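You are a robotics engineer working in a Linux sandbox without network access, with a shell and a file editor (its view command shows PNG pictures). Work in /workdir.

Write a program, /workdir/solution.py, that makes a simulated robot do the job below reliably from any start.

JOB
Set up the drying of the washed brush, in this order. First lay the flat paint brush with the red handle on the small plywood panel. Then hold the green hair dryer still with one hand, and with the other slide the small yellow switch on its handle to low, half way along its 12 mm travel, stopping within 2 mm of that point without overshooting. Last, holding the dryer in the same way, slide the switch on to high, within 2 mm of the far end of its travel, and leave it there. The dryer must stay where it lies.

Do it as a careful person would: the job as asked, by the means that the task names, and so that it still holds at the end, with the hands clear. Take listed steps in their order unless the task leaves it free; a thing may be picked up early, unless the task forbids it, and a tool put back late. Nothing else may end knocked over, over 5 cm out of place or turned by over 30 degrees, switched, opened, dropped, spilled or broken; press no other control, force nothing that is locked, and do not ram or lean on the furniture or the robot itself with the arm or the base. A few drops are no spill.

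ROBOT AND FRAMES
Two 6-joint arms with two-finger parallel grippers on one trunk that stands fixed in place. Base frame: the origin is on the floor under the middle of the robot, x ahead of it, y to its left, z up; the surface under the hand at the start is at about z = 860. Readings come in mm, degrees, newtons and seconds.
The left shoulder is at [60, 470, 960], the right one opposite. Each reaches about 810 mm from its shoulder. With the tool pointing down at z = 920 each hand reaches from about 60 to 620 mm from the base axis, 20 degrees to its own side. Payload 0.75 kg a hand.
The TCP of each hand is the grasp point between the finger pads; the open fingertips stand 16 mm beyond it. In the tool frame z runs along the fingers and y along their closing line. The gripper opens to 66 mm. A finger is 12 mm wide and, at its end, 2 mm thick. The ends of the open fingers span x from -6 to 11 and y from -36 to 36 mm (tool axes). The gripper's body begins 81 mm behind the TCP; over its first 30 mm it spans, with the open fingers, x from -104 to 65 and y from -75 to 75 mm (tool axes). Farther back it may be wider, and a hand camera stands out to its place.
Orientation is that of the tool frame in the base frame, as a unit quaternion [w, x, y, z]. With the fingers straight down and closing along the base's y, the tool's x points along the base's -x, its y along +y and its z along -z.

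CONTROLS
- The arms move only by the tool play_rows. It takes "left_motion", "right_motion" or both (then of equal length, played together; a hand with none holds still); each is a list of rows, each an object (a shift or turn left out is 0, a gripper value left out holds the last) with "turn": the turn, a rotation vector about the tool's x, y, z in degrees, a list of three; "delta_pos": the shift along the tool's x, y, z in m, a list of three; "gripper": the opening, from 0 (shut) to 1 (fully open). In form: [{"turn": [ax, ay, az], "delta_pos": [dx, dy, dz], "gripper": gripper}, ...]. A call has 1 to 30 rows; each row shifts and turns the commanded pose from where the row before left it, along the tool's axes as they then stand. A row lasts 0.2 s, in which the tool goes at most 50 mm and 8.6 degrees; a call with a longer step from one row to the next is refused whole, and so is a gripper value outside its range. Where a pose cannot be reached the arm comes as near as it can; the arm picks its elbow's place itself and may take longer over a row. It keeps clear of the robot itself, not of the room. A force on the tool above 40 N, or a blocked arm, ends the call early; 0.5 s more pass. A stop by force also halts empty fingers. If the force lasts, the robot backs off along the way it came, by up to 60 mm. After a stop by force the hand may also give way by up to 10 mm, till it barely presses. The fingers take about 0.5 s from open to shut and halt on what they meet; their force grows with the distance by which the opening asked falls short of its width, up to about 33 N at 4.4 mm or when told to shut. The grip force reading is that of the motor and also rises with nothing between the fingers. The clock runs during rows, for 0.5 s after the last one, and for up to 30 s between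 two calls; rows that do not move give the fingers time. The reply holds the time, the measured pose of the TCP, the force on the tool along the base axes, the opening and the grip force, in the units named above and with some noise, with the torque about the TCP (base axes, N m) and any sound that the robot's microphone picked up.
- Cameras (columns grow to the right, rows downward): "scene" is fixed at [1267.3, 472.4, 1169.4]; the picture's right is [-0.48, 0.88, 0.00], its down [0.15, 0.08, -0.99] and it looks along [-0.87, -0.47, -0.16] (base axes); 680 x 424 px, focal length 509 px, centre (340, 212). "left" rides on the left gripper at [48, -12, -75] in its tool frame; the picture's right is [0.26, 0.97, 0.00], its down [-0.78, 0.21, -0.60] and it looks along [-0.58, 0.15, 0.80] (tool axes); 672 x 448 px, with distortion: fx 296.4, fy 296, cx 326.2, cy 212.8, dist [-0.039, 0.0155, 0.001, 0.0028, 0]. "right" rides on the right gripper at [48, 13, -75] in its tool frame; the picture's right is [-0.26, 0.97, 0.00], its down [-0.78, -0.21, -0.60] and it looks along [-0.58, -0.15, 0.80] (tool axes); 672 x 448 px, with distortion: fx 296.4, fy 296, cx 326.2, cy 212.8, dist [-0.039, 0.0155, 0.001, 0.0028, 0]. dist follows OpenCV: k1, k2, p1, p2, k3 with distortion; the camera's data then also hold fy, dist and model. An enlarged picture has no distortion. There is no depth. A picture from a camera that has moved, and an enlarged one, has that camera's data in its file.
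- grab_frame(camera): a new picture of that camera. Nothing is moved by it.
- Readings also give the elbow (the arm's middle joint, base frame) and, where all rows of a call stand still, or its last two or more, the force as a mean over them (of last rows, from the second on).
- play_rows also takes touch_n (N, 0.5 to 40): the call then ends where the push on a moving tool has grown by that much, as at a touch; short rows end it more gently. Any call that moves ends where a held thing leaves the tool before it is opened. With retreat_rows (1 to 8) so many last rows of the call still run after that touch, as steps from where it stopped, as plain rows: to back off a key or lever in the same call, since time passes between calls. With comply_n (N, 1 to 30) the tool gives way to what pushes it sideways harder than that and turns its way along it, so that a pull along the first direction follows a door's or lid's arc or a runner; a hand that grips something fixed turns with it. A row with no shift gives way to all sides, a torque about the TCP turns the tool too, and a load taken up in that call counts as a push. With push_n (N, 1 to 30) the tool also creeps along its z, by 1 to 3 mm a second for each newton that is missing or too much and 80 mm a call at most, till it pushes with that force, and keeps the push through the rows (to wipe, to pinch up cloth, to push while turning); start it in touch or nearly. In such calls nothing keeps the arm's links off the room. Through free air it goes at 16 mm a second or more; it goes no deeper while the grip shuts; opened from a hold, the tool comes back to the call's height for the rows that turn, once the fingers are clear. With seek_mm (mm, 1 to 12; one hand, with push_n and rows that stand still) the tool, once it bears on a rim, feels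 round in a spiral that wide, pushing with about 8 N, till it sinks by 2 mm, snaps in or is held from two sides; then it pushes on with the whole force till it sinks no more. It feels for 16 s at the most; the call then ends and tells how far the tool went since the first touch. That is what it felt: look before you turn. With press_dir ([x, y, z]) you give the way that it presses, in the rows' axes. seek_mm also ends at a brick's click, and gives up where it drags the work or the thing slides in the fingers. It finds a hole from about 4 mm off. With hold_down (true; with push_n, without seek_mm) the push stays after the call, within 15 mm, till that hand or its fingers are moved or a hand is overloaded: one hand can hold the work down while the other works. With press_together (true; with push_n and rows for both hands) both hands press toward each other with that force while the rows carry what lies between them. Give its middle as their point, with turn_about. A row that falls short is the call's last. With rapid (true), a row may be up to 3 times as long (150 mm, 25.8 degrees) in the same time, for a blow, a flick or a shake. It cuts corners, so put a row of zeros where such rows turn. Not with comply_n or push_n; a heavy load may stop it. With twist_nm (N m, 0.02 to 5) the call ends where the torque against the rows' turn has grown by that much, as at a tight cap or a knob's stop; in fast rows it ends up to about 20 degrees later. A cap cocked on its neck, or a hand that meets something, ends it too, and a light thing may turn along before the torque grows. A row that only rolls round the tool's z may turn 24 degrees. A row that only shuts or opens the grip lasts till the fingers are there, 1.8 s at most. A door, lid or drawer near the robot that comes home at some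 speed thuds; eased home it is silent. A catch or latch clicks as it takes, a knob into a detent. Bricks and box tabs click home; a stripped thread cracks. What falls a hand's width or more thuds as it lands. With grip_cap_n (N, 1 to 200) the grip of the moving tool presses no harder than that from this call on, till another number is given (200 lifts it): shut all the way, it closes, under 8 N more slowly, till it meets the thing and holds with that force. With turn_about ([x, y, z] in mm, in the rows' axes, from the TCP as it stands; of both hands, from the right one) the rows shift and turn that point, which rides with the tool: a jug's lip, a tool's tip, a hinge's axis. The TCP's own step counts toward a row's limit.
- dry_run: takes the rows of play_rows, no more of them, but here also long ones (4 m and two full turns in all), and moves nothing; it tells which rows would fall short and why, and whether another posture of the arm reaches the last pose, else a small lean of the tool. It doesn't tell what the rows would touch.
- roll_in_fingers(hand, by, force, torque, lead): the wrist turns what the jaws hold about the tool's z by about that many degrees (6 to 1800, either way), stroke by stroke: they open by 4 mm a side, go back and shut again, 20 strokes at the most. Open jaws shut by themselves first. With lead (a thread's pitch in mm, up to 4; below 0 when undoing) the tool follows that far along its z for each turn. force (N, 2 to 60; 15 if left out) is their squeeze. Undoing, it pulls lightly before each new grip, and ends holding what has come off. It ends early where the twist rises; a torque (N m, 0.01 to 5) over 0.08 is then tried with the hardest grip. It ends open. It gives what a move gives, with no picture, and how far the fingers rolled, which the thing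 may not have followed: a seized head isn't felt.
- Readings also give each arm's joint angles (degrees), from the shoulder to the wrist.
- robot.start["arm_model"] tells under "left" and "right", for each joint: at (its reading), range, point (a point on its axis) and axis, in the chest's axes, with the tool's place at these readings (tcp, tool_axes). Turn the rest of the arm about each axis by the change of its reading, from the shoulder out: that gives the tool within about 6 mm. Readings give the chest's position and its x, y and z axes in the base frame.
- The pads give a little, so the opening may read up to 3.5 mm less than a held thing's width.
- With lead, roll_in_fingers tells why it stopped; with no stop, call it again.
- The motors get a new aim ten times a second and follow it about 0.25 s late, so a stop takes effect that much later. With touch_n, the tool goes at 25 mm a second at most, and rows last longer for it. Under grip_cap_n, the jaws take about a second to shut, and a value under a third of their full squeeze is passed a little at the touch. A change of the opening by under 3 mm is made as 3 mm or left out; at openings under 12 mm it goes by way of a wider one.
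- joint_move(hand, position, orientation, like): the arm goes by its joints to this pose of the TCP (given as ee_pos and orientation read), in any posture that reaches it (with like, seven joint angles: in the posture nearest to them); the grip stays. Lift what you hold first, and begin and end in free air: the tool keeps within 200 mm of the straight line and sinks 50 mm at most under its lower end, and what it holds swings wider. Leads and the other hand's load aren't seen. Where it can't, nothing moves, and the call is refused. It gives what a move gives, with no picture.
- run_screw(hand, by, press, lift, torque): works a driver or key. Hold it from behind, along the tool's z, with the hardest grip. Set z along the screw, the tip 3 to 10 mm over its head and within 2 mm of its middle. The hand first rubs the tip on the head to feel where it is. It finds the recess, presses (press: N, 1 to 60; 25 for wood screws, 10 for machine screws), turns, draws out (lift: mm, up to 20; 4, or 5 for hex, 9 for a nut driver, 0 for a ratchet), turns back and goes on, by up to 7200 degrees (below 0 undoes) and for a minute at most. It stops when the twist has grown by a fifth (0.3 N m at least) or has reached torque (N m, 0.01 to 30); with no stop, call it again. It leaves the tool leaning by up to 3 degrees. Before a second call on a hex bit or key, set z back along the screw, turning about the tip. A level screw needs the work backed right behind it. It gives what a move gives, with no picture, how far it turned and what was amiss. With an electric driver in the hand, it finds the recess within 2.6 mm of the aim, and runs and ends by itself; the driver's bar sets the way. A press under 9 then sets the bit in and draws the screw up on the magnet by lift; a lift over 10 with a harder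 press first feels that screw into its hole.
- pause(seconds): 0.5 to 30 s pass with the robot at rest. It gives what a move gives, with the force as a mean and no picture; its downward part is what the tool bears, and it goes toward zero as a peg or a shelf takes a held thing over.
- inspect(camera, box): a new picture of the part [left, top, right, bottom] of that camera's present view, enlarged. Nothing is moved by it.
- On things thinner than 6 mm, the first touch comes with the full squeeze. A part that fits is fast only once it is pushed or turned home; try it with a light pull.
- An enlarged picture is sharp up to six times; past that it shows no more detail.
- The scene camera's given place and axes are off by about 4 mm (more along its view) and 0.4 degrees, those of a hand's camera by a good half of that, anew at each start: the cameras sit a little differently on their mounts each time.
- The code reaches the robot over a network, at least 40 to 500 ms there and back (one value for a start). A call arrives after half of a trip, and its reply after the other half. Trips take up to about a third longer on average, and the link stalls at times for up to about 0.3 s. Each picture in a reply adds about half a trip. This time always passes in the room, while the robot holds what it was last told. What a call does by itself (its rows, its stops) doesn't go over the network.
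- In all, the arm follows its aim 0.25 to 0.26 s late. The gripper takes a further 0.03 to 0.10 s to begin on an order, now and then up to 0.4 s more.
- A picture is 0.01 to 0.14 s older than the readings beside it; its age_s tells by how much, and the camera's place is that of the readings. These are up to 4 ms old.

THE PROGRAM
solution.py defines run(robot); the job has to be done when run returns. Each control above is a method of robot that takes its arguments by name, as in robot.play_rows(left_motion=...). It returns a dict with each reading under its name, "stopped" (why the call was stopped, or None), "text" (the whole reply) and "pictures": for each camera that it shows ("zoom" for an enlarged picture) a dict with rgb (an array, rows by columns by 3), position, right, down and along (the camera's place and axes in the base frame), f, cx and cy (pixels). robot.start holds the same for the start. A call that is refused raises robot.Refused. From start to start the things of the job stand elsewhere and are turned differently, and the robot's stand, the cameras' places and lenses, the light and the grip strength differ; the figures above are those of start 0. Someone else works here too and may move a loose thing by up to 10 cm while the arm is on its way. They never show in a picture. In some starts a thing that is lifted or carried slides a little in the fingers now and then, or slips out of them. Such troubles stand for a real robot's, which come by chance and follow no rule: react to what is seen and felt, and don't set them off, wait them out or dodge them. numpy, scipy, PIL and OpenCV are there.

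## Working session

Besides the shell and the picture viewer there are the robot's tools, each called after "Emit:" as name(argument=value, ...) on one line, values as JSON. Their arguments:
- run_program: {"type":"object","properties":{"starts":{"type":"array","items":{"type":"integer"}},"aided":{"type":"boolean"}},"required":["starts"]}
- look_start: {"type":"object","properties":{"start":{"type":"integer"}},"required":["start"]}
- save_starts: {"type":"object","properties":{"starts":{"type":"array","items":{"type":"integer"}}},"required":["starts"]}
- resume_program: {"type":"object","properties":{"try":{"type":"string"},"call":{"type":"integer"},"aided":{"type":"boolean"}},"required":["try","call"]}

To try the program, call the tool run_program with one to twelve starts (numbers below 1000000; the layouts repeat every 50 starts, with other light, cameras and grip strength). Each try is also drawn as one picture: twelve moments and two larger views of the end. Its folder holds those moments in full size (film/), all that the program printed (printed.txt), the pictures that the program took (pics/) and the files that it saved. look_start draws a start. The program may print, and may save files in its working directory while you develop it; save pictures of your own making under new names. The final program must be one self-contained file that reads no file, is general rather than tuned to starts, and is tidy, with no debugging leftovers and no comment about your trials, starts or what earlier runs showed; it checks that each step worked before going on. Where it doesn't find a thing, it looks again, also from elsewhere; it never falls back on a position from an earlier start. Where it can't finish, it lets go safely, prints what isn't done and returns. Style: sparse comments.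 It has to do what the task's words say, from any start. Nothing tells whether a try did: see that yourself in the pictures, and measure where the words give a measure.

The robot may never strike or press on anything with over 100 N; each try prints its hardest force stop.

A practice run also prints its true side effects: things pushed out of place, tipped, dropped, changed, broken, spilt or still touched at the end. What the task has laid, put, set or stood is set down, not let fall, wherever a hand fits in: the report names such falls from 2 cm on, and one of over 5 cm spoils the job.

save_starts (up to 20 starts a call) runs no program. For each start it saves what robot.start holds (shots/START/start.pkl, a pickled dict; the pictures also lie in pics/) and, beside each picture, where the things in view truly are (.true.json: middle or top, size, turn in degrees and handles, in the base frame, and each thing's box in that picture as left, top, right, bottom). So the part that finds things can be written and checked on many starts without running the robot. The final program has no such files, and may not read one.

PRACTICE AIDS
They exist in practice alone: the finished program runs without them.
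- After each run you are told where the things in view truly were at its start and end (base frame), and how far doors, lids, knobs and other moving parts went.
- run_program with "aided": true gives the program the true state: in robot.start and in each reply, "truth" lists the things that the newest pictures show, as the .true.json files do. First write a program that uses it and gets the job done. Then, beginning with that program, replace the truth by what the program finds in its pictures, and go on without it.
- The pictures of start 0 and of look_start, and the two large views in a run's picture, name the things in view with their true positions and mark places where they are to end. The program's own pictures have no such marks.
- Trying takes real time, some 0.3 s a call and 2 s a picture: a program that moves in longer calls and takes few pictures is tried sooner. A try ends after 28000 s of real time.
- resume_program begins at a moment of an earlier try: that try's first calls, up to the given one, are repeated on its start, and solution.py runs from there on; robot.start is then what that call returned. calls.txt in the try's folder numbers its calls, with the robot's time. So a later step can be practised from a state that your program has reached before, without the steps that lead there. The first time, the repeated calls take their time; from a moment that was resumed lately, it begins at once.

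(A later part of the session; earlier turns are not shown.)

```bash
cd /workdir; cat src/d_arm.py src/e_room.py
```

```text
# ---------------------------------------------------------------- arms

UPPER_ARM, FOREARM, HAND = math.hypot(60, 300), 300.0, 200.0
ELBOW_OFFSET = math.degrees(math.atan2(60, 300))
LOWEST, HIGHEST = np.array([-170, -100, 22, -170, -100, -170]), np.array([170, 69, 170, 170, 122, 170])
OPEN = 66.0
DOWN = rot(X, 180)
FINGER_BALLS = 8
STILL = {'delta_pos': [0, 0, 0]}


class Link:
    """The robot, with its newest readings."""

    def __init__(self, robot):
        self.robot, self.last = robot, robot.start

    def call(self, name, **arguments):
        try:
            reply = getattr(self.robot, name)(**arguments)
        except self.robot.Refused as refusal:
            raise Failed(f'{name} was refused: {refusal}')
        if 'left_ee_pos' in reply:
            self.last = reply
        return reply

    def picture(self, camera, box=None):
        if box is None:
            return self.call('grab_frame', camera=camera)['pictures'][camera]
        return self.call('inspect', camera=camera, box=box)['pictures']['zoom']


class Arm:
    """Poses and joints are true ones: the readings plus joint offsets that are learnt from what the camera sees."""

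    def __init__(self, link, name):
        self.link, self.name = link, name
        self.side = 1 if name == 'left' else -1
        self.shoulder = np.array(link.last['chest position']) + [60, 470 * self.side, 0]
        self.offsets, self.doubt = np.zeros(6), np.diag([1.3, 1.2, 1.5, 3, 2.2, 2]) ** 2
        self.aim = self.reading
        picture = link.last['pictures'][name]
        self.white = white_of(picture['rgb'])
        self.wide = View(picture, self.white)
        self.lens = self.reading.inv @ self.wide.camera
        self.mount, self.backdrop, self.calibrated = np.zeros(3), 0 * picture['rgb'], False
        self.calibrate(picture)
        self.other = None
        self.held = None

    def read(self, key):
        return self.link.last[f'{self.name}_{key}']

    @property
    def reading(self):
        return Pose(self.read('ee_pos'), Rotation.from_quat(np.roll(self.read('orientation'), -1)).as_matrix())

    @property
    def joints(self):
        return np.delete(self.read('joint angles'), 2) * [-self.side, 1, 1, -self.side, 1, -self.side] + self.offsets

    @property
    def pose(self):
        return self.tool(self.joints) @ self.tool(self.joints - self.offsets).inv @ self.reading

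    @property
    def width(self):
        return self.read('gripper_width')

    def links(self, q):
        base = rot(Z, q[0])
        elbow = self.shoulder + UPPER_ARM * (base @ rot(Y, q[1] + ELBOW_OFFSET))[:, 2]
        forearm = base @ rot(Y, q[1] + q[2])
        wrist = elbow + FOREARM * forearm[:, 2]
        R = forearm @ rot(Z, q[3]) @ rot(Y, q[4]) @ rot(Z, q[5])
        return elbow, wrist, Pose(wrist + HAND * R[:, 2], R)

    def tool(self, q):
        return self.links(q)[2]

    def balls(self, q=None, width=None, held=None):
        """The arm's balls, the fingers' first, and those of the brush if its pose in the hand is given."""
        elbow, wrist, tool = self.links(self.joints if q is None else q)
        half = (self.width if width is None else width) / 2
        own = [(x, side * (half + y), z, r) for x, y, z, r in ((3.5, 1.5, 11, 6), (3, 5, -3, 9), (2, 9, -22, 14), (2, 15, -50, 22))
               for side in (1, -1)] + [(54, -12 * self.side, -84, 21)]
        forearm = np.c_[np.linspace(wrist, elbow, 6)[1:], np.full(5, 38)]
        load = [moved_balls(tool @ held, BRUSH_BALLS)] if held else []
        return np.vstack([moved_balls(tool, np.vstack([own, HAND_BALLS])), forearm] + load)

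    def solve(self, pose, roll=0.0):
        """Joint angles for a pose with the elbow up and the forearm's roll near the given one; None out of reach."""
        w = pose.back(HAND).p - self.shoulder
        d = np.linalg.norm(w)
        if not 100 < d < UPPER_ARM + FOREARM:
            return None
        lean = math.degrees(math.atan2(math.hypot(w[0], w[1]), w[2]))
        a = math.degrees(math.acos((UPPER_ARM ** 2 + d * d - FOREARM ** 2) / (2 * UPPER_ARM * d)))
        b = math.degrees(math.acos((FOREARM ** 2 + d * d - UPPER_ARM ** 2) / (2 * FOREARM * d)))
        M = (rot(Z, heading(w)) @ rot(Y, lean + b)).T @ pose.R
        wrist = [heading(M[:2, 2]), math.degrees(math.acos(min(1, max(-1, M[2, 2])))), heading((-M[2, 0], M[2, 1]))]
        if abs(wrap(wrist[0] - roll)) > 120:
            wrist = [wrap(wrist[0] + 180), -wrist[1], wrap(wrist[2] + 180)]
        return np.array([heading(w), lean - a - ELBOW_OFFSET, a + b + ELBOW_OFFSET, *wrist])

    def postures(self, poses):
        """Joint angles for poses that follow one another; None unless all are within reach and limits."""
        found = []
        for pose in poses:
            q = self.solve(pose, found[-1][3] if found else 0)
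            if q is None or (q - self.offsets < LOWEST).any() or (q - self.offsets > HIGHEST).any():
                return None
            if found and abs(q - found[-1]).max() > 60:
                return None
            found.append(q)
        return found

    def strain(self, q):
        """Grows near the joints' ends, with the arm stretched out and with the wrist straight."""
        return float(np.maximum([40 - q[2], q[1] - 60, 25 - abs(q[4]), q[4] - 112, abs(q[5]) - 160], 0).sum()) / 10

    def learn(self, seen, true, doubts):
        """Refines the joint offsets from a thing that was seen at one pose and lies at another; gives the corrected sight."""
        q, held = self.joints, self.pose.inv @ seen
        slope = np.column_stack([seen.twist(self.tool(q + 0.1 * e) @ self.tool(q).inv @ seen) / 0.1 for e in np.eye(6)])
        self.doubt = self.doubt + 0.3 ** 2 * np.eye(6)
        gain = self.doubt @ slope.T @ np.linalg.inv(slope @ self.doubt @ slope.T + np.diag(doubts) ** 2)
        self.offsets = self.offsets + gain @ seen.twist(true)
        self.doubt = self.doubt - gain @ slope @ self.doubt
        return self.pose @ held

    def play(self, poses):
        """Leads the commanded pose through poses that are given as they would be read."""
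        for i in range(0, len(poses), 30):
            part = poses[i:i + 30]
            steps = [a.inv @ b for a, b in zip([self.aim] + part, part)]
            rows = [{'delta_pos': list(step.p / 1000), 'turn': list(to_vector(step.R))} for step in steps]
            stopped = self.link.call('play_rows', **{self.name + '_motion': rows})['stopped']
            self.aim = self.reading if stopped else part[-1]
            if stopped:
                raise Failed(f'the {self.name} arm was stopped: {stopped}')

    def swing(self, postures):
        q0, path = self.solve(self.aim, self.joints[3]), []
        if q0 is None:
            q0 = self.joints - self.offsets
        for q1 in np.array(postures) - self.offsets:
            for n in itertools.count(1):
                part = [path[-1] if path else self.aim] + [self.tool(q) for q in np.linspace(q0, q1, n + 1)[1:]]
                if n > 90 or all(np.less(a.gap(b), (30, 8)).all() for a, b in zip(part, part[1:])):
                    break
            q0, path = q1, path + part[1:]
        self.play(path + path[-1:])

    def nudge(self, shift, turn=(0, 0, 0), pace=15):
        by = np.r_[shift, turn]
        n = math.ceil(max(np.linalg.norm(shift) / pace, np.linalg.norm(turn) / 4, 1))
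        self.play([self.aim.twisted(by * k / n) for k in range(1, n + 1)])

    def settle(self, goal, mm=1.5, tries=15):
        """Adds to the command what the tool lacks of the goal, less of it from afar, till it is there."""
        for _ in range(tries):
            miss = self.pose.twist(goal)
            far = np.linalg.norm(miss[:3])
            if far < mm and np.linalg.norm(miss[3:]) < 2:
                return
            miss *= 0.7 if far > 4 * mm else 1
            self.nudge(miss[:3], miss[3:])
        if np.linalg.norm(self.pose.p - goal.p) > mm + 3:
            raise Failed(f'the {self.name} hand does not get to its place')

    def lower(self, goal, force, beyond):
        """Comes down from some way above the goal till the push has grown by the force; tells whether it did."""
        free, before = [], self.pose.p[2]
        for _ in range(50):
            miss, push = self.pose.twist(goal), self.read('force')[2]
            moving, before = before - self.pose.p[2] > 1, self.pose.p[2]
            if moving:
                free.append(push)
            if push > 28 or (miss[2] > -14 and free and push > np.median(free[-4:]) + force):
                return True
            if miss[2] > beyond:
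                break
            miss *= 0.6 * moving * np.array([1, 1, 0, 1, 1, 1])
            self.nudge(miss[:3] - np.clip((before - goal.p[2] - 6) / 3, 2, 8) * Z, miss[3:])
        return False

    def jaws(self, mm, force=200):
        rows = [{'gripper': mm / OPEN}, STILL, STILL, STILL]
        self.link.call('play_rows', **{self.name + '_motion': rows}, grip_cap_n=force)

    def see(self, around=None):
        """The hand camera's view, enlarged on some points if these are given."""
        box = None
        if around is not None:
            self.wide.camera = self.pose @ self.lens.shifted(self.mount)
            box = self.wide.box(around, 6)
        picture = self.link.picture(self.name, box)
        if box is None:
            self.calibrate(picture)
        view = View(picture, self.white, self.pose @ Pose(self.mount) @ self.reading.inv)
        view.hide(placed(fingers(self.width, 62), self.pose), int(1 + view.f / 100))
        view.hide_balls(self.other.balls())
        return view

    def calibrate(self, picture):
        """Finds how the camera sits on its mount from the open fingertips, against the brightest of all backgrounds."""
        if self.calibrated or self.width < OPEN - 0.5:
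            return
        self.backdrop = np.maximum(self.backdrop, picture['rgb'])
        view = View({**picture, 'rgb': self.backdrop}, self.white)
        pose = self.reading
        for reaches in ((8, 5, 3), (2, 1, 1)):
            view.hidden = view.paint(placed(fingers(OPEN, 62, 22), pose))
            fit = Fit([view], fingers(OPEN), pose, near(self.reading, 4, 0.05), reaches)
            pose = fit.pose
        if fit.shows('finger', 30, 0.5):
            self.mount = -self.reading.inv(pose.p)
        self.calibrated = fit.shows('finger', 60, 0.9)


# ---------------------------------------------------------------- finding things and moving among them

class Robot:
    def __init__(self, robot):
        self.link = Link(robot)
        self.left, self.right = Arm(self.link, 'left'), Arm(self.link, 'right')
        self.left.other, self.right.other = self.right, self.left
        self.white = white_of(robot.start['pictures']['scene']['rgb'])
        self.brush = Thing('brush', BRUSH, 'red', 8)
        self.panel = Thing('panel', PANEL, 'wood', 18)
        self.dryer = Thing('dryer', DRYER, 'green', 45.8, DRYER_SLOPE, (0.3, 8.4))

    def room(self, balls, touching=()):
        """The least gap between an arm's balls and the room; the fingers may touch what is named."""
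        gaps = {'table': balls[:, 2] - balls[:, 3] - TABLE,
                'far corner': box_gaps(balls, Pose(), (560, 390, 0), (2000, 2000, TABLE + 200))}
        if self.dryer.pose:
            gaps['dryer'] = ball_gaps(balls, moved_balls(self.dryer.pose, DRYER_BALLS))
        if self.panel.pose:
            gaps['panel'] = box_gaps(balls, self.panel.pose, (-125, -100, -18), (125, 100, 17))
        return min(gap[FINGER_BALLS * (name in touching):].min() for name, gap in gaps.items())

    def go(self, arm, goal):
        """Swings to a posture, raising the arm on the way as far as it takes to keep clear."""
        others = arm.other.balls(held=arm.other.held)

        def gap(q):
            balls = arm.balls(q, held=arm.held)
            return min(self.room(balls), ball_gaps(balls, others).min())

        start, routes = arm.joints, []
        ends = gap(start), gap(goal)
        for first, last in sorted(itertools.product((0, 4, 8, 14, 22, 32), repeat=2), key=sum):
            route = [start, start - first * np.eye(6)[1], goal - last * np.eye(6)[1], goal]
            path = np.vstack([np.linspace(a, b, 2 + int(abs(a - b).max() / 5)) for a, b in zip(route, route[1:])])
            away = [abs(path - end).max(1) for end in (start, goal)]
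            need = np.minimum(35, np.minimum(ends[0] + 1.5 * away[0], ends[1] + 1.5 * away[1]))
            routes.append((min(gap(q) - least for q, least in zip(path, need)), route))
            if routes[-1][0] > -2:
                break
        spare, route = max(routes, key=lambda r: r[0])
        if spare < -20:
            raise Failed(f'there is no clear way for the {arm.name} arm')
        arm.swing([q for q, before in zip(route[1:], route) if (q != before).any()])

    def park(self, arm):
        goal = arm.solve(Pose((330, 470 * arm.side, TABLE + 240), rot(Y, 180)))
        if abs(arm.joints - goal)[:5].max() > 8:
            self.go(arm, np.r_[goal[:5], np.clip(arm.joints[5], -160, 160)])

    def withdraw(self, arm, opening=True):
        """Opens the hand and, if it is near anything, draws it back."""
        if opening and arm.width < OPEN - 1:
            arm.jaws(OPEN)
        balls = arm.balls()
        if min(self.room(balls), ball_gaps(balls, arm.other.balls(held=arm.other.held)).min()) < 60:
            arm.nudge(-45 * arm.pose.R[:, 2] + 25 * Z)

    def hover(self, arm, point, distance, tried=()):
        """Brings the point into the part of the hand camera's picture that the fingers leave free."""
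        ray, others, options = unit(arm.lens.R @ [0, -0.33, 1]), arm.other.balls(), []
        for lean, yaw in itertools.product((-20, 0, 15, 30, 45, 60), range(0, 360, 30)):
            R = rot(Z, heading(point - arm.shoulder)) @ rot(Y, -lean) @ rot(Z, yaw) @ DOWN
            for q in arm.postures([Pose(point - R @ (arm.lens.p + distance * ray), R)]) or ():
                balls = arm.balls(q)
                if min(self.room(balls), ball_gaps(balls, others).min()) > 40 and all((R @ ray) @ way < 0.94 for way in tried):
                    options.append((arm.strain(q) + 6 * (R @ ray)[2] + abs(q - arm.joints).max() / 150, q, R @ ray))
        if not options:
            raise Failed(f'the {arm.name} hand has no view of {point.round()}')
        _, q, way = min(options, key=lambda option: option[0])
        self.go(arm, q)
        return way

    def overview(self):
        view = View(self.link.picture('scene'), self.white)
        for arm in (self.left, self.right):
            view.hide_balls(arm.balls())
        return view

    def spot(self, thing, view=None):
        """Finds a thing roughly: by the scene camera, or else by searching the table with the hands."""
        view = view or self.overview()
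        fit = thing.find(view, 1, 6)
        thing.mark = fit and self.mark(view, thing, fit)
        for arm, y in itertools.product((self.right, self.left), (-50, 150, 350, 550)):
            if fit is None and not arm.held:
                self.park(arm.other)
                self.hover(arm, np.array([470, y * arm.side, TABLE]), 380)
                fit = thing.find(arm.see(), 4, 20)
        if fit is None:
            raise Failed(f'the {thing.name} is not to be seen')
        thing.pose = thing.resting(fit.pose)

    def mark(self, view, thing, fit):
        return view.on_plane(view.project(fit.pose.p), TABLE + thing.height)

    def has_moved(self, thing):
        """Asks the scene camera whether a thing has moved since it last saw it, and follows it if so."""
        view = self.overview()
        fit = thing.find(view, 1, 6)
        if fit is None or thing.mark is None:
            return False
        shift = self.mark(view, thing, fit) - thing.mark
        if np.linalg.norm(shift) < 12:
            return False
        thing.pose, thing.mark = thing.resting(Pose(thing.pose.p + shift, fit.pose.R)), thing.mark + shift
        return True

    def look_at(self, arm, thing, distance):
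        """Finds a thing with a hand camera, if need be from several sides."""
        tried = []
        for _ in range(3):
            tried.append(self.hover(arm, thing.pose(thing.middle), distance, tried))
            fit = thing.find(arm.see(), 4, 20)
            if fit:
                return fit
            self.spot(thing)
        raise Failed(f'the {arm.name} hand does not see the {thing.name}')

    def survey(self, arm, thing, distance):
        """Finds where a thing rests, which also shows how the hand is tilted."""
        seen = self.look_at(arm, thing, distance).pose
        seen = arm.learn(seen, thing.resting(seen, thing.pose), (99, 99, 2.5, 0.7, 0.7, 99))
        thing.pose = thing.resting(seen, thing.pose)

    def track(self, arm, thing, seen, mm, degrees):
        """Refines the pose at which the hand sees a thing."""
        fit = Fit([arm.see()], thing.shape, seen, near(seen, mm, degrees), (2 * mm, mm, 4, 2.5, 1.5))
        if not fit.shows(thing.colour, 15):
            raise Failed(f'the {thing.name} is not where the {arm.name} hand saw it')
        return fit.pose
```

```bash
cd /workdir; cat src/f_brush.py src/g_switch.py
```

```text
# ---------------------------------------------------------------- the brush

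ENDS = {'handle': (-76, 0, 28.5), 'ferrule': (36, 180, 50.5)}  # place along the brush, the camera's heading, width
LEANS = (25, 18, 32, 10, 2, -10)


def brush_grip(end, lean):
    """The tool in the brush's frame, leaning away from the other end, with its fingertips level with the underside."""
    x, facing, _ = ENDS[end]
    R = rot(Z, facing) @ rot(Y, -lean) @ DOWN
    return Pose((x, 0, 5 * abs(R[2, 0]) - 8) - R @ (3.7, 0, 16), R)


def way_in(grip):
    """Two poses from which the camera sees the middle of the brush, and the grip itself."""
    return [grip @ Pose((25, 0, -90)), grip @ Pose((10, 0, -30)), grip]


class BrushJob:
    def __init__(self, robot):
        self.robot, self.brush, self.panel = robot, robot.brush, robot.panel
        self.left, self.right = robot.left, robot.right
        self.end = None

    def run(self):
        robot = self.robot
        for _ in range(10):
            try:
                if self.right.held:
                    self.hand_over()
                if self.left.held:
                    self.set_down()
                if self.is_laid():
                    return
                self.pick()
            except Failed as trouble:
                print(f'Brush: {trouble}.')
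                self.recover()
        raise Failed('the brush could not be brought to the panel')

    def recover(self):
        for arm in (self.left, self.right):
            if arm.held and arm.width < 8:
                arm.held = None
            if not arm.held:
                self.robot.withdraw(arm)

    def is_laid(self):
        """Looks where the brush is, and if that is on the panel, looks closely."""
        robot = self.robot
        robot.spot(self.brush)
        if np.linalg.norm(self.brush.pose.p - self.panel.pose.p) > 160:
            return False
        robot.park(self.right)
        robot.survey(self.left, self.panel, 380)
        self.brush.pose = self.brush.resting(self.panel.pose)
        lies = self.panel.pose.inv @ robot.look_at(self.left, self.brush, 300).pose
        self.brush.pose = self.panel.pose @ lies
        corners = lies([(-105, 0, 0), (105, 22, 0), (105, -22, 0)])
        return (abs(corners - (0, 0, 8)) < (128, 103, 14)).all()

    def grips(self, arm, seen):
        """Ways to take the brush, best first."""
        options = []
        for end, lean, turn in itertools.product(ENDS, LEANS, (0, -8, 8)):
            grip = brush_grip(end, lean).twisted([0, 0, 0, 0, 0, turn])
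            postures = arm.postures(way_in(seen @ grip))
            if postures:
                gap = min(self.robot.room(arm.balls(q, ENDS[end][2] + 20), ('table', 'panel')) for q in postures)
                cost = (max(map(arm.strain, postures)) + abs(lean - 22) / 8 + abs(turn) / 3 + max(0, 30 - gap) / 6
                        + (end == 'ferrule'))
                if gap > 6:
                    options.append((cost, end, grip, postures[0]))
        return sorted(options, key=lambda option: option[0])

    def pick(self):
        robot = self.robot
        arm = self.left if self.grips(self.left, self.brush.pose) else self.right
        robot.park(arm.other)
        seen = self.brush.pose = robot.look_at(arm, self.brush, 260).pose
        for _, end, grip, start in self.grips(arm, seen):
            if self.placings(grip.inv) if arm is self.left else self.meeting(end, grip.inv):
                break
        else:
            raise Failed(f'the {arm.name} hand has no way to take the brush')
        robot.go(arm, start)
        for pose in way_in(grip)[:2]:
            arm.settle(seen @ pose, 3)
            seen = robot.track(arm, self.brush, seen, 5, 1.5)
        arm.jaws(min(OPEN, ENDS[end][2] + 20))
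        arm.settle((seen @ grip).shifted(28 * Z), 2.5)
        if arm.lower(seen @ grip, 6, 6):
            arm.nudge(6 * Z)
        self.take(arm, end, seen)
        arm.nudge(40 * Z, pace=10)
        self.check(arm)

    def take(self, arm, end, seen):
        arm.jaws(0)
        if not -6 < arm.width - ENDS[end][2] < 3:
            raise Failed(f'the {arm.name} hand has missed the {end}')
        self.end, arm.held = end, arm.pose.inv @ seen

    def check(self, arm):
        if arm.width < 8:
            raise Failed(f'the brush has slipped out of the {arm.name} hand')

    def meeting(self, end, held):
        """The lowest place at which the left hand can take the other end: postures of both arms, and that grip."""
        robot, left, right = self.robot, self.left, self.right
        other = next(name for name in ENDS if name != end)
        for z in range(45, 160, 15):
            options = []
            for x, y, turn in itertools.product((380, 430, 480), (-60, 0, 60, 120), (-20, 0, 20)):
                brush = Pose((x, y, TABLE + z), rot(Z, 90 + ENDS[end][1] + turn))
                giving = right.postures([brush @ held.inv, (brush @ held.inv).back(60)])
                if not giving or robot.room(right.balls(giving[0], OPEN, held)) < 25:
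                    continue
                for lean in (22, 28, 34):
                    grip = brush_grip(other, lean)
                    taking = left.postures(way_in(brush @ grip))
                    if taking:
                        balls = np.vstack([left.balls(q, OPEN) for q in taking])
                        apart = ball_gaps(balls, right.balls(giving[0], OPEN)).min()
                        if robot.room(balls) > 25 and apart > 22:
                            cost = max(map(left.strain, taking)) + max(map(right.strain, giving)) + max(0, 40 - apart) / 6
                            options.append((cost + lean / 12 + abs(x - 430) / 100, giving[0], taking[0], other, grip))
            best = min(options, key=lambda option: option[0], default=None)
            if best and best[0] < 3 + z / 40:
                break
        return best and best[1:]

    def hand_over(self):
        robot, left, right = self.robot, self.left, self.right
        plan = self.meeting(self.end, right.held)
        if plan is None:
            raise Failed('there is no place for the hands to meet')
        giving, taking, end, grip = plan
        robot.go(right, giving)
        right.settle(right.tool(giving), 5)
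        self.check(right)
        robot.go(left, taking)
        seen = robot.track(left, self.brush, right.pose @ right.held, 12, 4)
        for pose in way_in(grip)[:2]:
            left.settle(seen @ pose, 3)
            seen = robot.track(left, self.brush, seen, 5, 2)
        self.check(right)
        left.settle((seen @ grip).back(-2))
        self.take(left, end, seen)
        right.held = None
        robot.withdraw(right)
        robot.park(right)
        self.check(left)

    def placings(self, held):
        """Poses of the left hand that lay the brush in the middle of the panel, best first."""
        options = []
        for facing, turn in itertools.product((0, 180), range(-36, 37, 12)):
            goal = self.panel.pose @ Pose(8 * Z, rot(Z, facing + turn)) @ held.inv
            postures = self.left.postures([goal.shifted(45 * Z), goal, goal.back(70)])
            if postures:
                gap = min(self.robot.room(self.left.balls(q, OPEN), ('panel',)) for q in postures)
                if gap > 8:
                    cost = max(map(self.left.strain, postures)) + abs(turn) / 20 + max(0, 35 - gap) / 6
                    options.append((cost + abs(postures[0] - self.left.joints).max() / 150, goal, postures[0]))
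        return sorted(options, key=lambda option: option[0])

    def set_down(self):
        robot, arm = self.robot, self.left
        for _ in range(3):
            options = self.placings(arm.held)
            if not options:
                raise Failed('the left hand cannot reach the panel')
            _, goal, start = options[0]
            robot.go(arm, start)
            self.check(arm)
            if not robot.has_moved(self.panel):
                break
        arm.settle(goal.shifted(40 * Z), 5)
        arm.lower(goal, 6, 15)
        arm.nudge(4 * Z)
        arm.held = None
        robot.withdraw(arm)
        robot.park(arm)


# ---------------------------------------------------------------- the switch

LOW, HIGH = 6.0, 12.0
TIP_HEIGHT = 2.8


class Hold:
    """A way to hold the dryer: the tool in its frame, and the width that the fingers pinch (0 if they press down, shut)."""

    def __init__(self, cost, tool, width):
        self.cost, self.tool, self.width = cost, tool, width

    def way_in(self, dryer):
        pose = dryer @ self.tool
        if self.width:
            return [pose.back(90), pose.back(40), pose]
        return [pose.back(60).shifted(45 * Z), pose.shifted(40 * Z), pose]


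def holds(arm, dryer):
    for facing, lean, roll in itertools.product((0, 180), range(-20, 71, 10), range(-45, 46, 15)):
        R = rot(X, roll) @ rot(Y, -lean) @ rot(Z, facing) @ DOWN
        yield Hold(abs(lean - 30) / 40 + abs(roll) / 40 + facing / 180, Pose((-104, BARREL_Y, BARREL_Z) - R @ (3.7, 0, 5), R), 51.5)
    for facing, lean, roll in itertools.product((90, -90), range(10, 61, 10), (-16, -8, 0, 8, 16)):
        R = rot(Y, roll) @ rot(X, lean) @ rot(Z, facing) @ DOWN
        yield Hold(1 + abs(lean - 35) / 40 + abs(roll) / 15, Pose((0, -70, BARREL_Z) - R @ (3.7, 0, 6), R), 38)
    firm = (-110, -30) if dryer.R[2, 0] > 0.07 else (-20, 25)  # where a press doesn't rock it
    for x in (26, 10, -12, -35, -60, -85, -118):
        top = dryer((x, BARREL_Y, BARREL_Z)) + Z * np.interp(x, *np.transpose(BARREL[::-1]))
        rocks = max(firm[0] - x, x - firm[1], 0)
        for aside, lean, facing in itertools.product((-50, -25, 0, 25, 50), (20, 35, 50, 60, 68, 75), range(0, 360, 90)):
            R = rot(Z, heading(top - arm.shoulder) + aside) @ rot(Y, -lean) @ rot(Z, facing) @ DOWN
            low = min(fingers(0, 0)[0][2] @ R.T, key=lambda point: point[2])
            tip = np.r_[(R @ (3.7, 0, 16))[:2], low[2]]
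            yield Hold(7 + min(rocks / 5, 6) + lean / 50 + (facing > 0), dryer.inv @ Pose(top - tip, R), 0)


class Push:
    """A way to push the switch with the shut fingers: their turn in the dryer's frame, and the point of them that leads."""

    def __init__(self, facing, forward, aside):
        self.R = rot(X, -forward) @ rot(Y, aside) @ rot(Z, 90 + facing) @ DOWN
        tip, above = (np.vstack([points for _, _, points in fingers(0, d, d)]) @ self.R.T for d in (0, 4))
        self.overhang = (above[:, 1].max() - tip[:, 1].max()) / 4
        self.lead = np.array([tip[:, 0].mean(), max(tip[:, 1].max(), above[:, 1].max()), tip[:, 2].min()]) @ self.R
        self.cost = (facing / 60) ** 2 + abs(forward + 5) / 25 + abs(aside) / 20 + 6 * max(0, self.overhang - 0.2)

    def at(self, dryer, y, z=TIP_HEIGHT):
        return dryer @ Pose((0, y, z) - self.R @ self.lead, self.R)

    def way_in(self, dryer):
        start = self.at(dryer, SWITCH_BACK - 7)
        return [start.back(95), start.back(40), start, self.at(dryer, SWITCH_BACK + HIGH)]


class SwitchJob:
    def __init__(self, robot):
        self.robot, self.dryer = robot, robot.dryer
        self.holder = self.slider = self.hold = self.push = self.seen = None
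        self.slide, self.was_low = 0.0, False

    def run(self):
        for _ in range(5):
            try:
                self.plan()
                self.take_hold()
                self.reach_switch()
                if not self.was_low:
                    self.set_low()
                self.set_high()
                return
            except Failed as trouble:
                print(f'Switch: {trouble}.')
            finally:
                self.let_go()
        raise Failed('the switch could not be set')

    def let_go(self):
        if self.slider:
            for arm in (self.slider, self.holder):
                self.robot.withdraw(arm, opening=arm is self.holder and self.hold.width > 0)
                self.robot.park(arm)
                arm.jaws(OPEN)
        self.holder = self.slider = None

    def plan(self):
        """Looks at the dryer with both hands, so that they agree on its place, and shares out the work."""
        robot, dryer = self.robot, self.dryer
        robot.spot(dryer)
        robot.park(robot.left)
        robot.survey(robot.right, dryer, 280)
        robot.park(robot.right)
        known, seen = dryer.pose, robot.look_at(robot.left, dryer, 300).pose
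        if not np.less(seen.gap(known), (40, 10)).all():
            raise Failed('the dryer has been moved')
        robot.left.learn(seen, known, (2, 2, 2, 0.8, 0.8, 0.8))
        dryer.pose = known
        options = [option for arm in (robot.left, robot.right) for option in self.pairs(arm)]
        if not options:
            raise Failed('the two hands cannot both reach the dryer')
        _, self.holder, self.hold, self.push = min(options, key=lambda option: option[0])
        self.slider = self.holder.other

    def feasible(self, arm, ways, width):
        for way in ways:
            postures = arm.postures(way.way_in(self.dryer.pose))
            if postures:
                balls = [arm.balls(q, width(way)) for q in postures]
                gap = min(self.robot.room(each, ('dryer',)) for each in balls)
                if gap > 5:
                    yield way.cost + max(map(arm.strain, postures)) + max(0, 20 - gap) / 5, way, balls

    def pairs(self, holder):
        pushes = (Push(*angles) for angles in itertools.product(range(-90, 91, 15), range(-35, 26, 10), range(-32, 33, 8)))
        pushes = self.feasible(holder.other, (push for push in pushes if push.overhang < 0.65), lambda _: 0)
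        pushes = sorted(pushes, key=lambda option: option[0])[:150]
        grips = self.feasible(holder, holds(holder, self.dryer.pose), lambda hold: hold.width and OPEN)
        if pushes:
            swept = np.vstack([np.vstack(balls) for _, _, balls in pushes])
            for cost, hold, balls in sorted(grips, key=lambda option: option[0])[:120]:
                apart = ball_gaps(swept, balls[-1]).reshape(len(pushes), -1).min(1)
                costs = cost + np.array([option[0] for option in pushes]) + np.maximum(0, 40 - apart) / 6 + 1e3 * (apart < 15)
                if costs.min() < 1e3:
                    yield costs.min(), holder, hold, pushes[costs.argmin()][1]

    def take_hold(self):
        robot, arm, hold = self.robot, self.holder, self.hold
        robot.park(self.slider)
        seen = self.dryer.pose
        robot.go(arm, arm.postures(hold.way_in(seen))[0])
        seen = robot.track(arm, self.dryer, seen, 8, 2)
        arm.settle(hold.way_in(seen)[1], 3)
        seen = robot.track(arm, self.dryer, seen, 4, 1)
        if hold.width:
            arm.settle(seen @ hold.tool, 1.2)
            arm.jaws(0, 16)
            if abs(arm.width - hold.width) > 5:
                raise Failed('the fingers have missed the dryer')
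        else:
            arm.jaws(0)
            arm.settle(hold.way_in(seen)[1], 2)
            if not arm.lower(seen @ hold.tool, 7, 22):
                raise Failed('the fingers do not bear on the dryer')

    def reach_switch(self):
        robot, arm = self.robot, self.slider
        self.seen = self.dryer.pose
        arm.jaws(0)
        robot.go(arm, arm.postures(self.push.way_in(self.seen))[0])
        self.seen = robot.track(arm, self.dryer, self.seen, 8, 2)
        self.watch(7)
        for back, mm in ((40, 3), (12, 1.5), (0, 1)):
            arm.settle(self.push.at(self.seen, SWITCH_BACK + self.slide - 7).back(back), mm, 25)
            self.watch(4)

    def watch(self, reach):
        """Measures the dryer's pose and the switch's travel in an enlarged picture."""
        view = self.slider.see(self.seen(block((-22, 22), (-14, 28), (0,))))
        fit = Fit([view], DRYER, self.seen, near(self.seen, 4, 1), (reach, reach / 2, 1, 0.5), self.slide)
        if not (fit.shows('yellow', 12) and fit.shows('plate', 12, 0.5) and -1 < fit.slide < HIGH + 1):
            raise Failed('the switch is not in sight')
        self.seen, self.slide = fit.pose, fit.slide

    def tip(self):
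        return self.seen.inv(self.slider.pose(self.push.lead))

    def steer(self, forward, R):
        """One step along the slide that also corrects the tip's height and side and the tool's turn."""
        x, _, z = self.tip()
        self.slider.nudge(self.seen.R @ (-0.7 * x, forward, 0.7 * (TIP_HEIGHT - z)), 0.7 * to_vector(R @ self.slider.pose.R.T))

    def push_to(self, least):
        arm, R, start = self.slider, self.slider.pose.R, self.seen
        pictured = arm.pose(self.push.lead)
        for _ in range(160):
            x, y, z = self.tip()
            gap = SWITCH_BACK + self.slide - y
            on_line = abs(x) < 2 and abs(z - TIP_HEIGHT) < 1.3
            self.steer(np.clip(gap / 3, 0.6, 1.5) * on_line, R)
            if np.linalg.norm(arm.pose(self.push.lead) - pictured) > max(0.4, gap / 2):
                self.slide += max(0, self.tip()[1] - y - max(gap, 0))
                self.watch(3)
                pictured = arm.pose(self.push.lead)
                if self.slide >= least:
                    return self.back_off(R)
                if self.seen.gap(start)[0] > 10 or self.tip()[1] > SWITCH_BACK + self.slide + 4:
                    break
        self.back_off(R)
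        raise Failed('the switch does not follow the finger')

    def back_off(self, R):
        for _ in range(20):
            if self.tip()[1] < SWITCH_BACK + self.slide - 3:
                break
            self.steer(-3, R)
        self.robot.link.call('pause', seconds=2.5)
        self.watch(3)

    def set_low(self):
        for _ in range(3):
            if self.slide < LOW - 1.4:
                self.push_to(LOW - 1)
        if self.slide < LOW - 1.8:
            raise Failed('the switch does not stay at low')
        if self.slide > LOW + 2:
            print(f'Not done: the switch went past low, to {self.slide:.1f} mm.')
        self.was_low = True

    def set_high(self):
        for _ in range(3):
            if self.slide < HIGH - 1.2:
                self.push_to(HIGH - 0.7)
        if self.slide < HIGH - 1.8:
            raise Failed('the switch does not stay at high')
```

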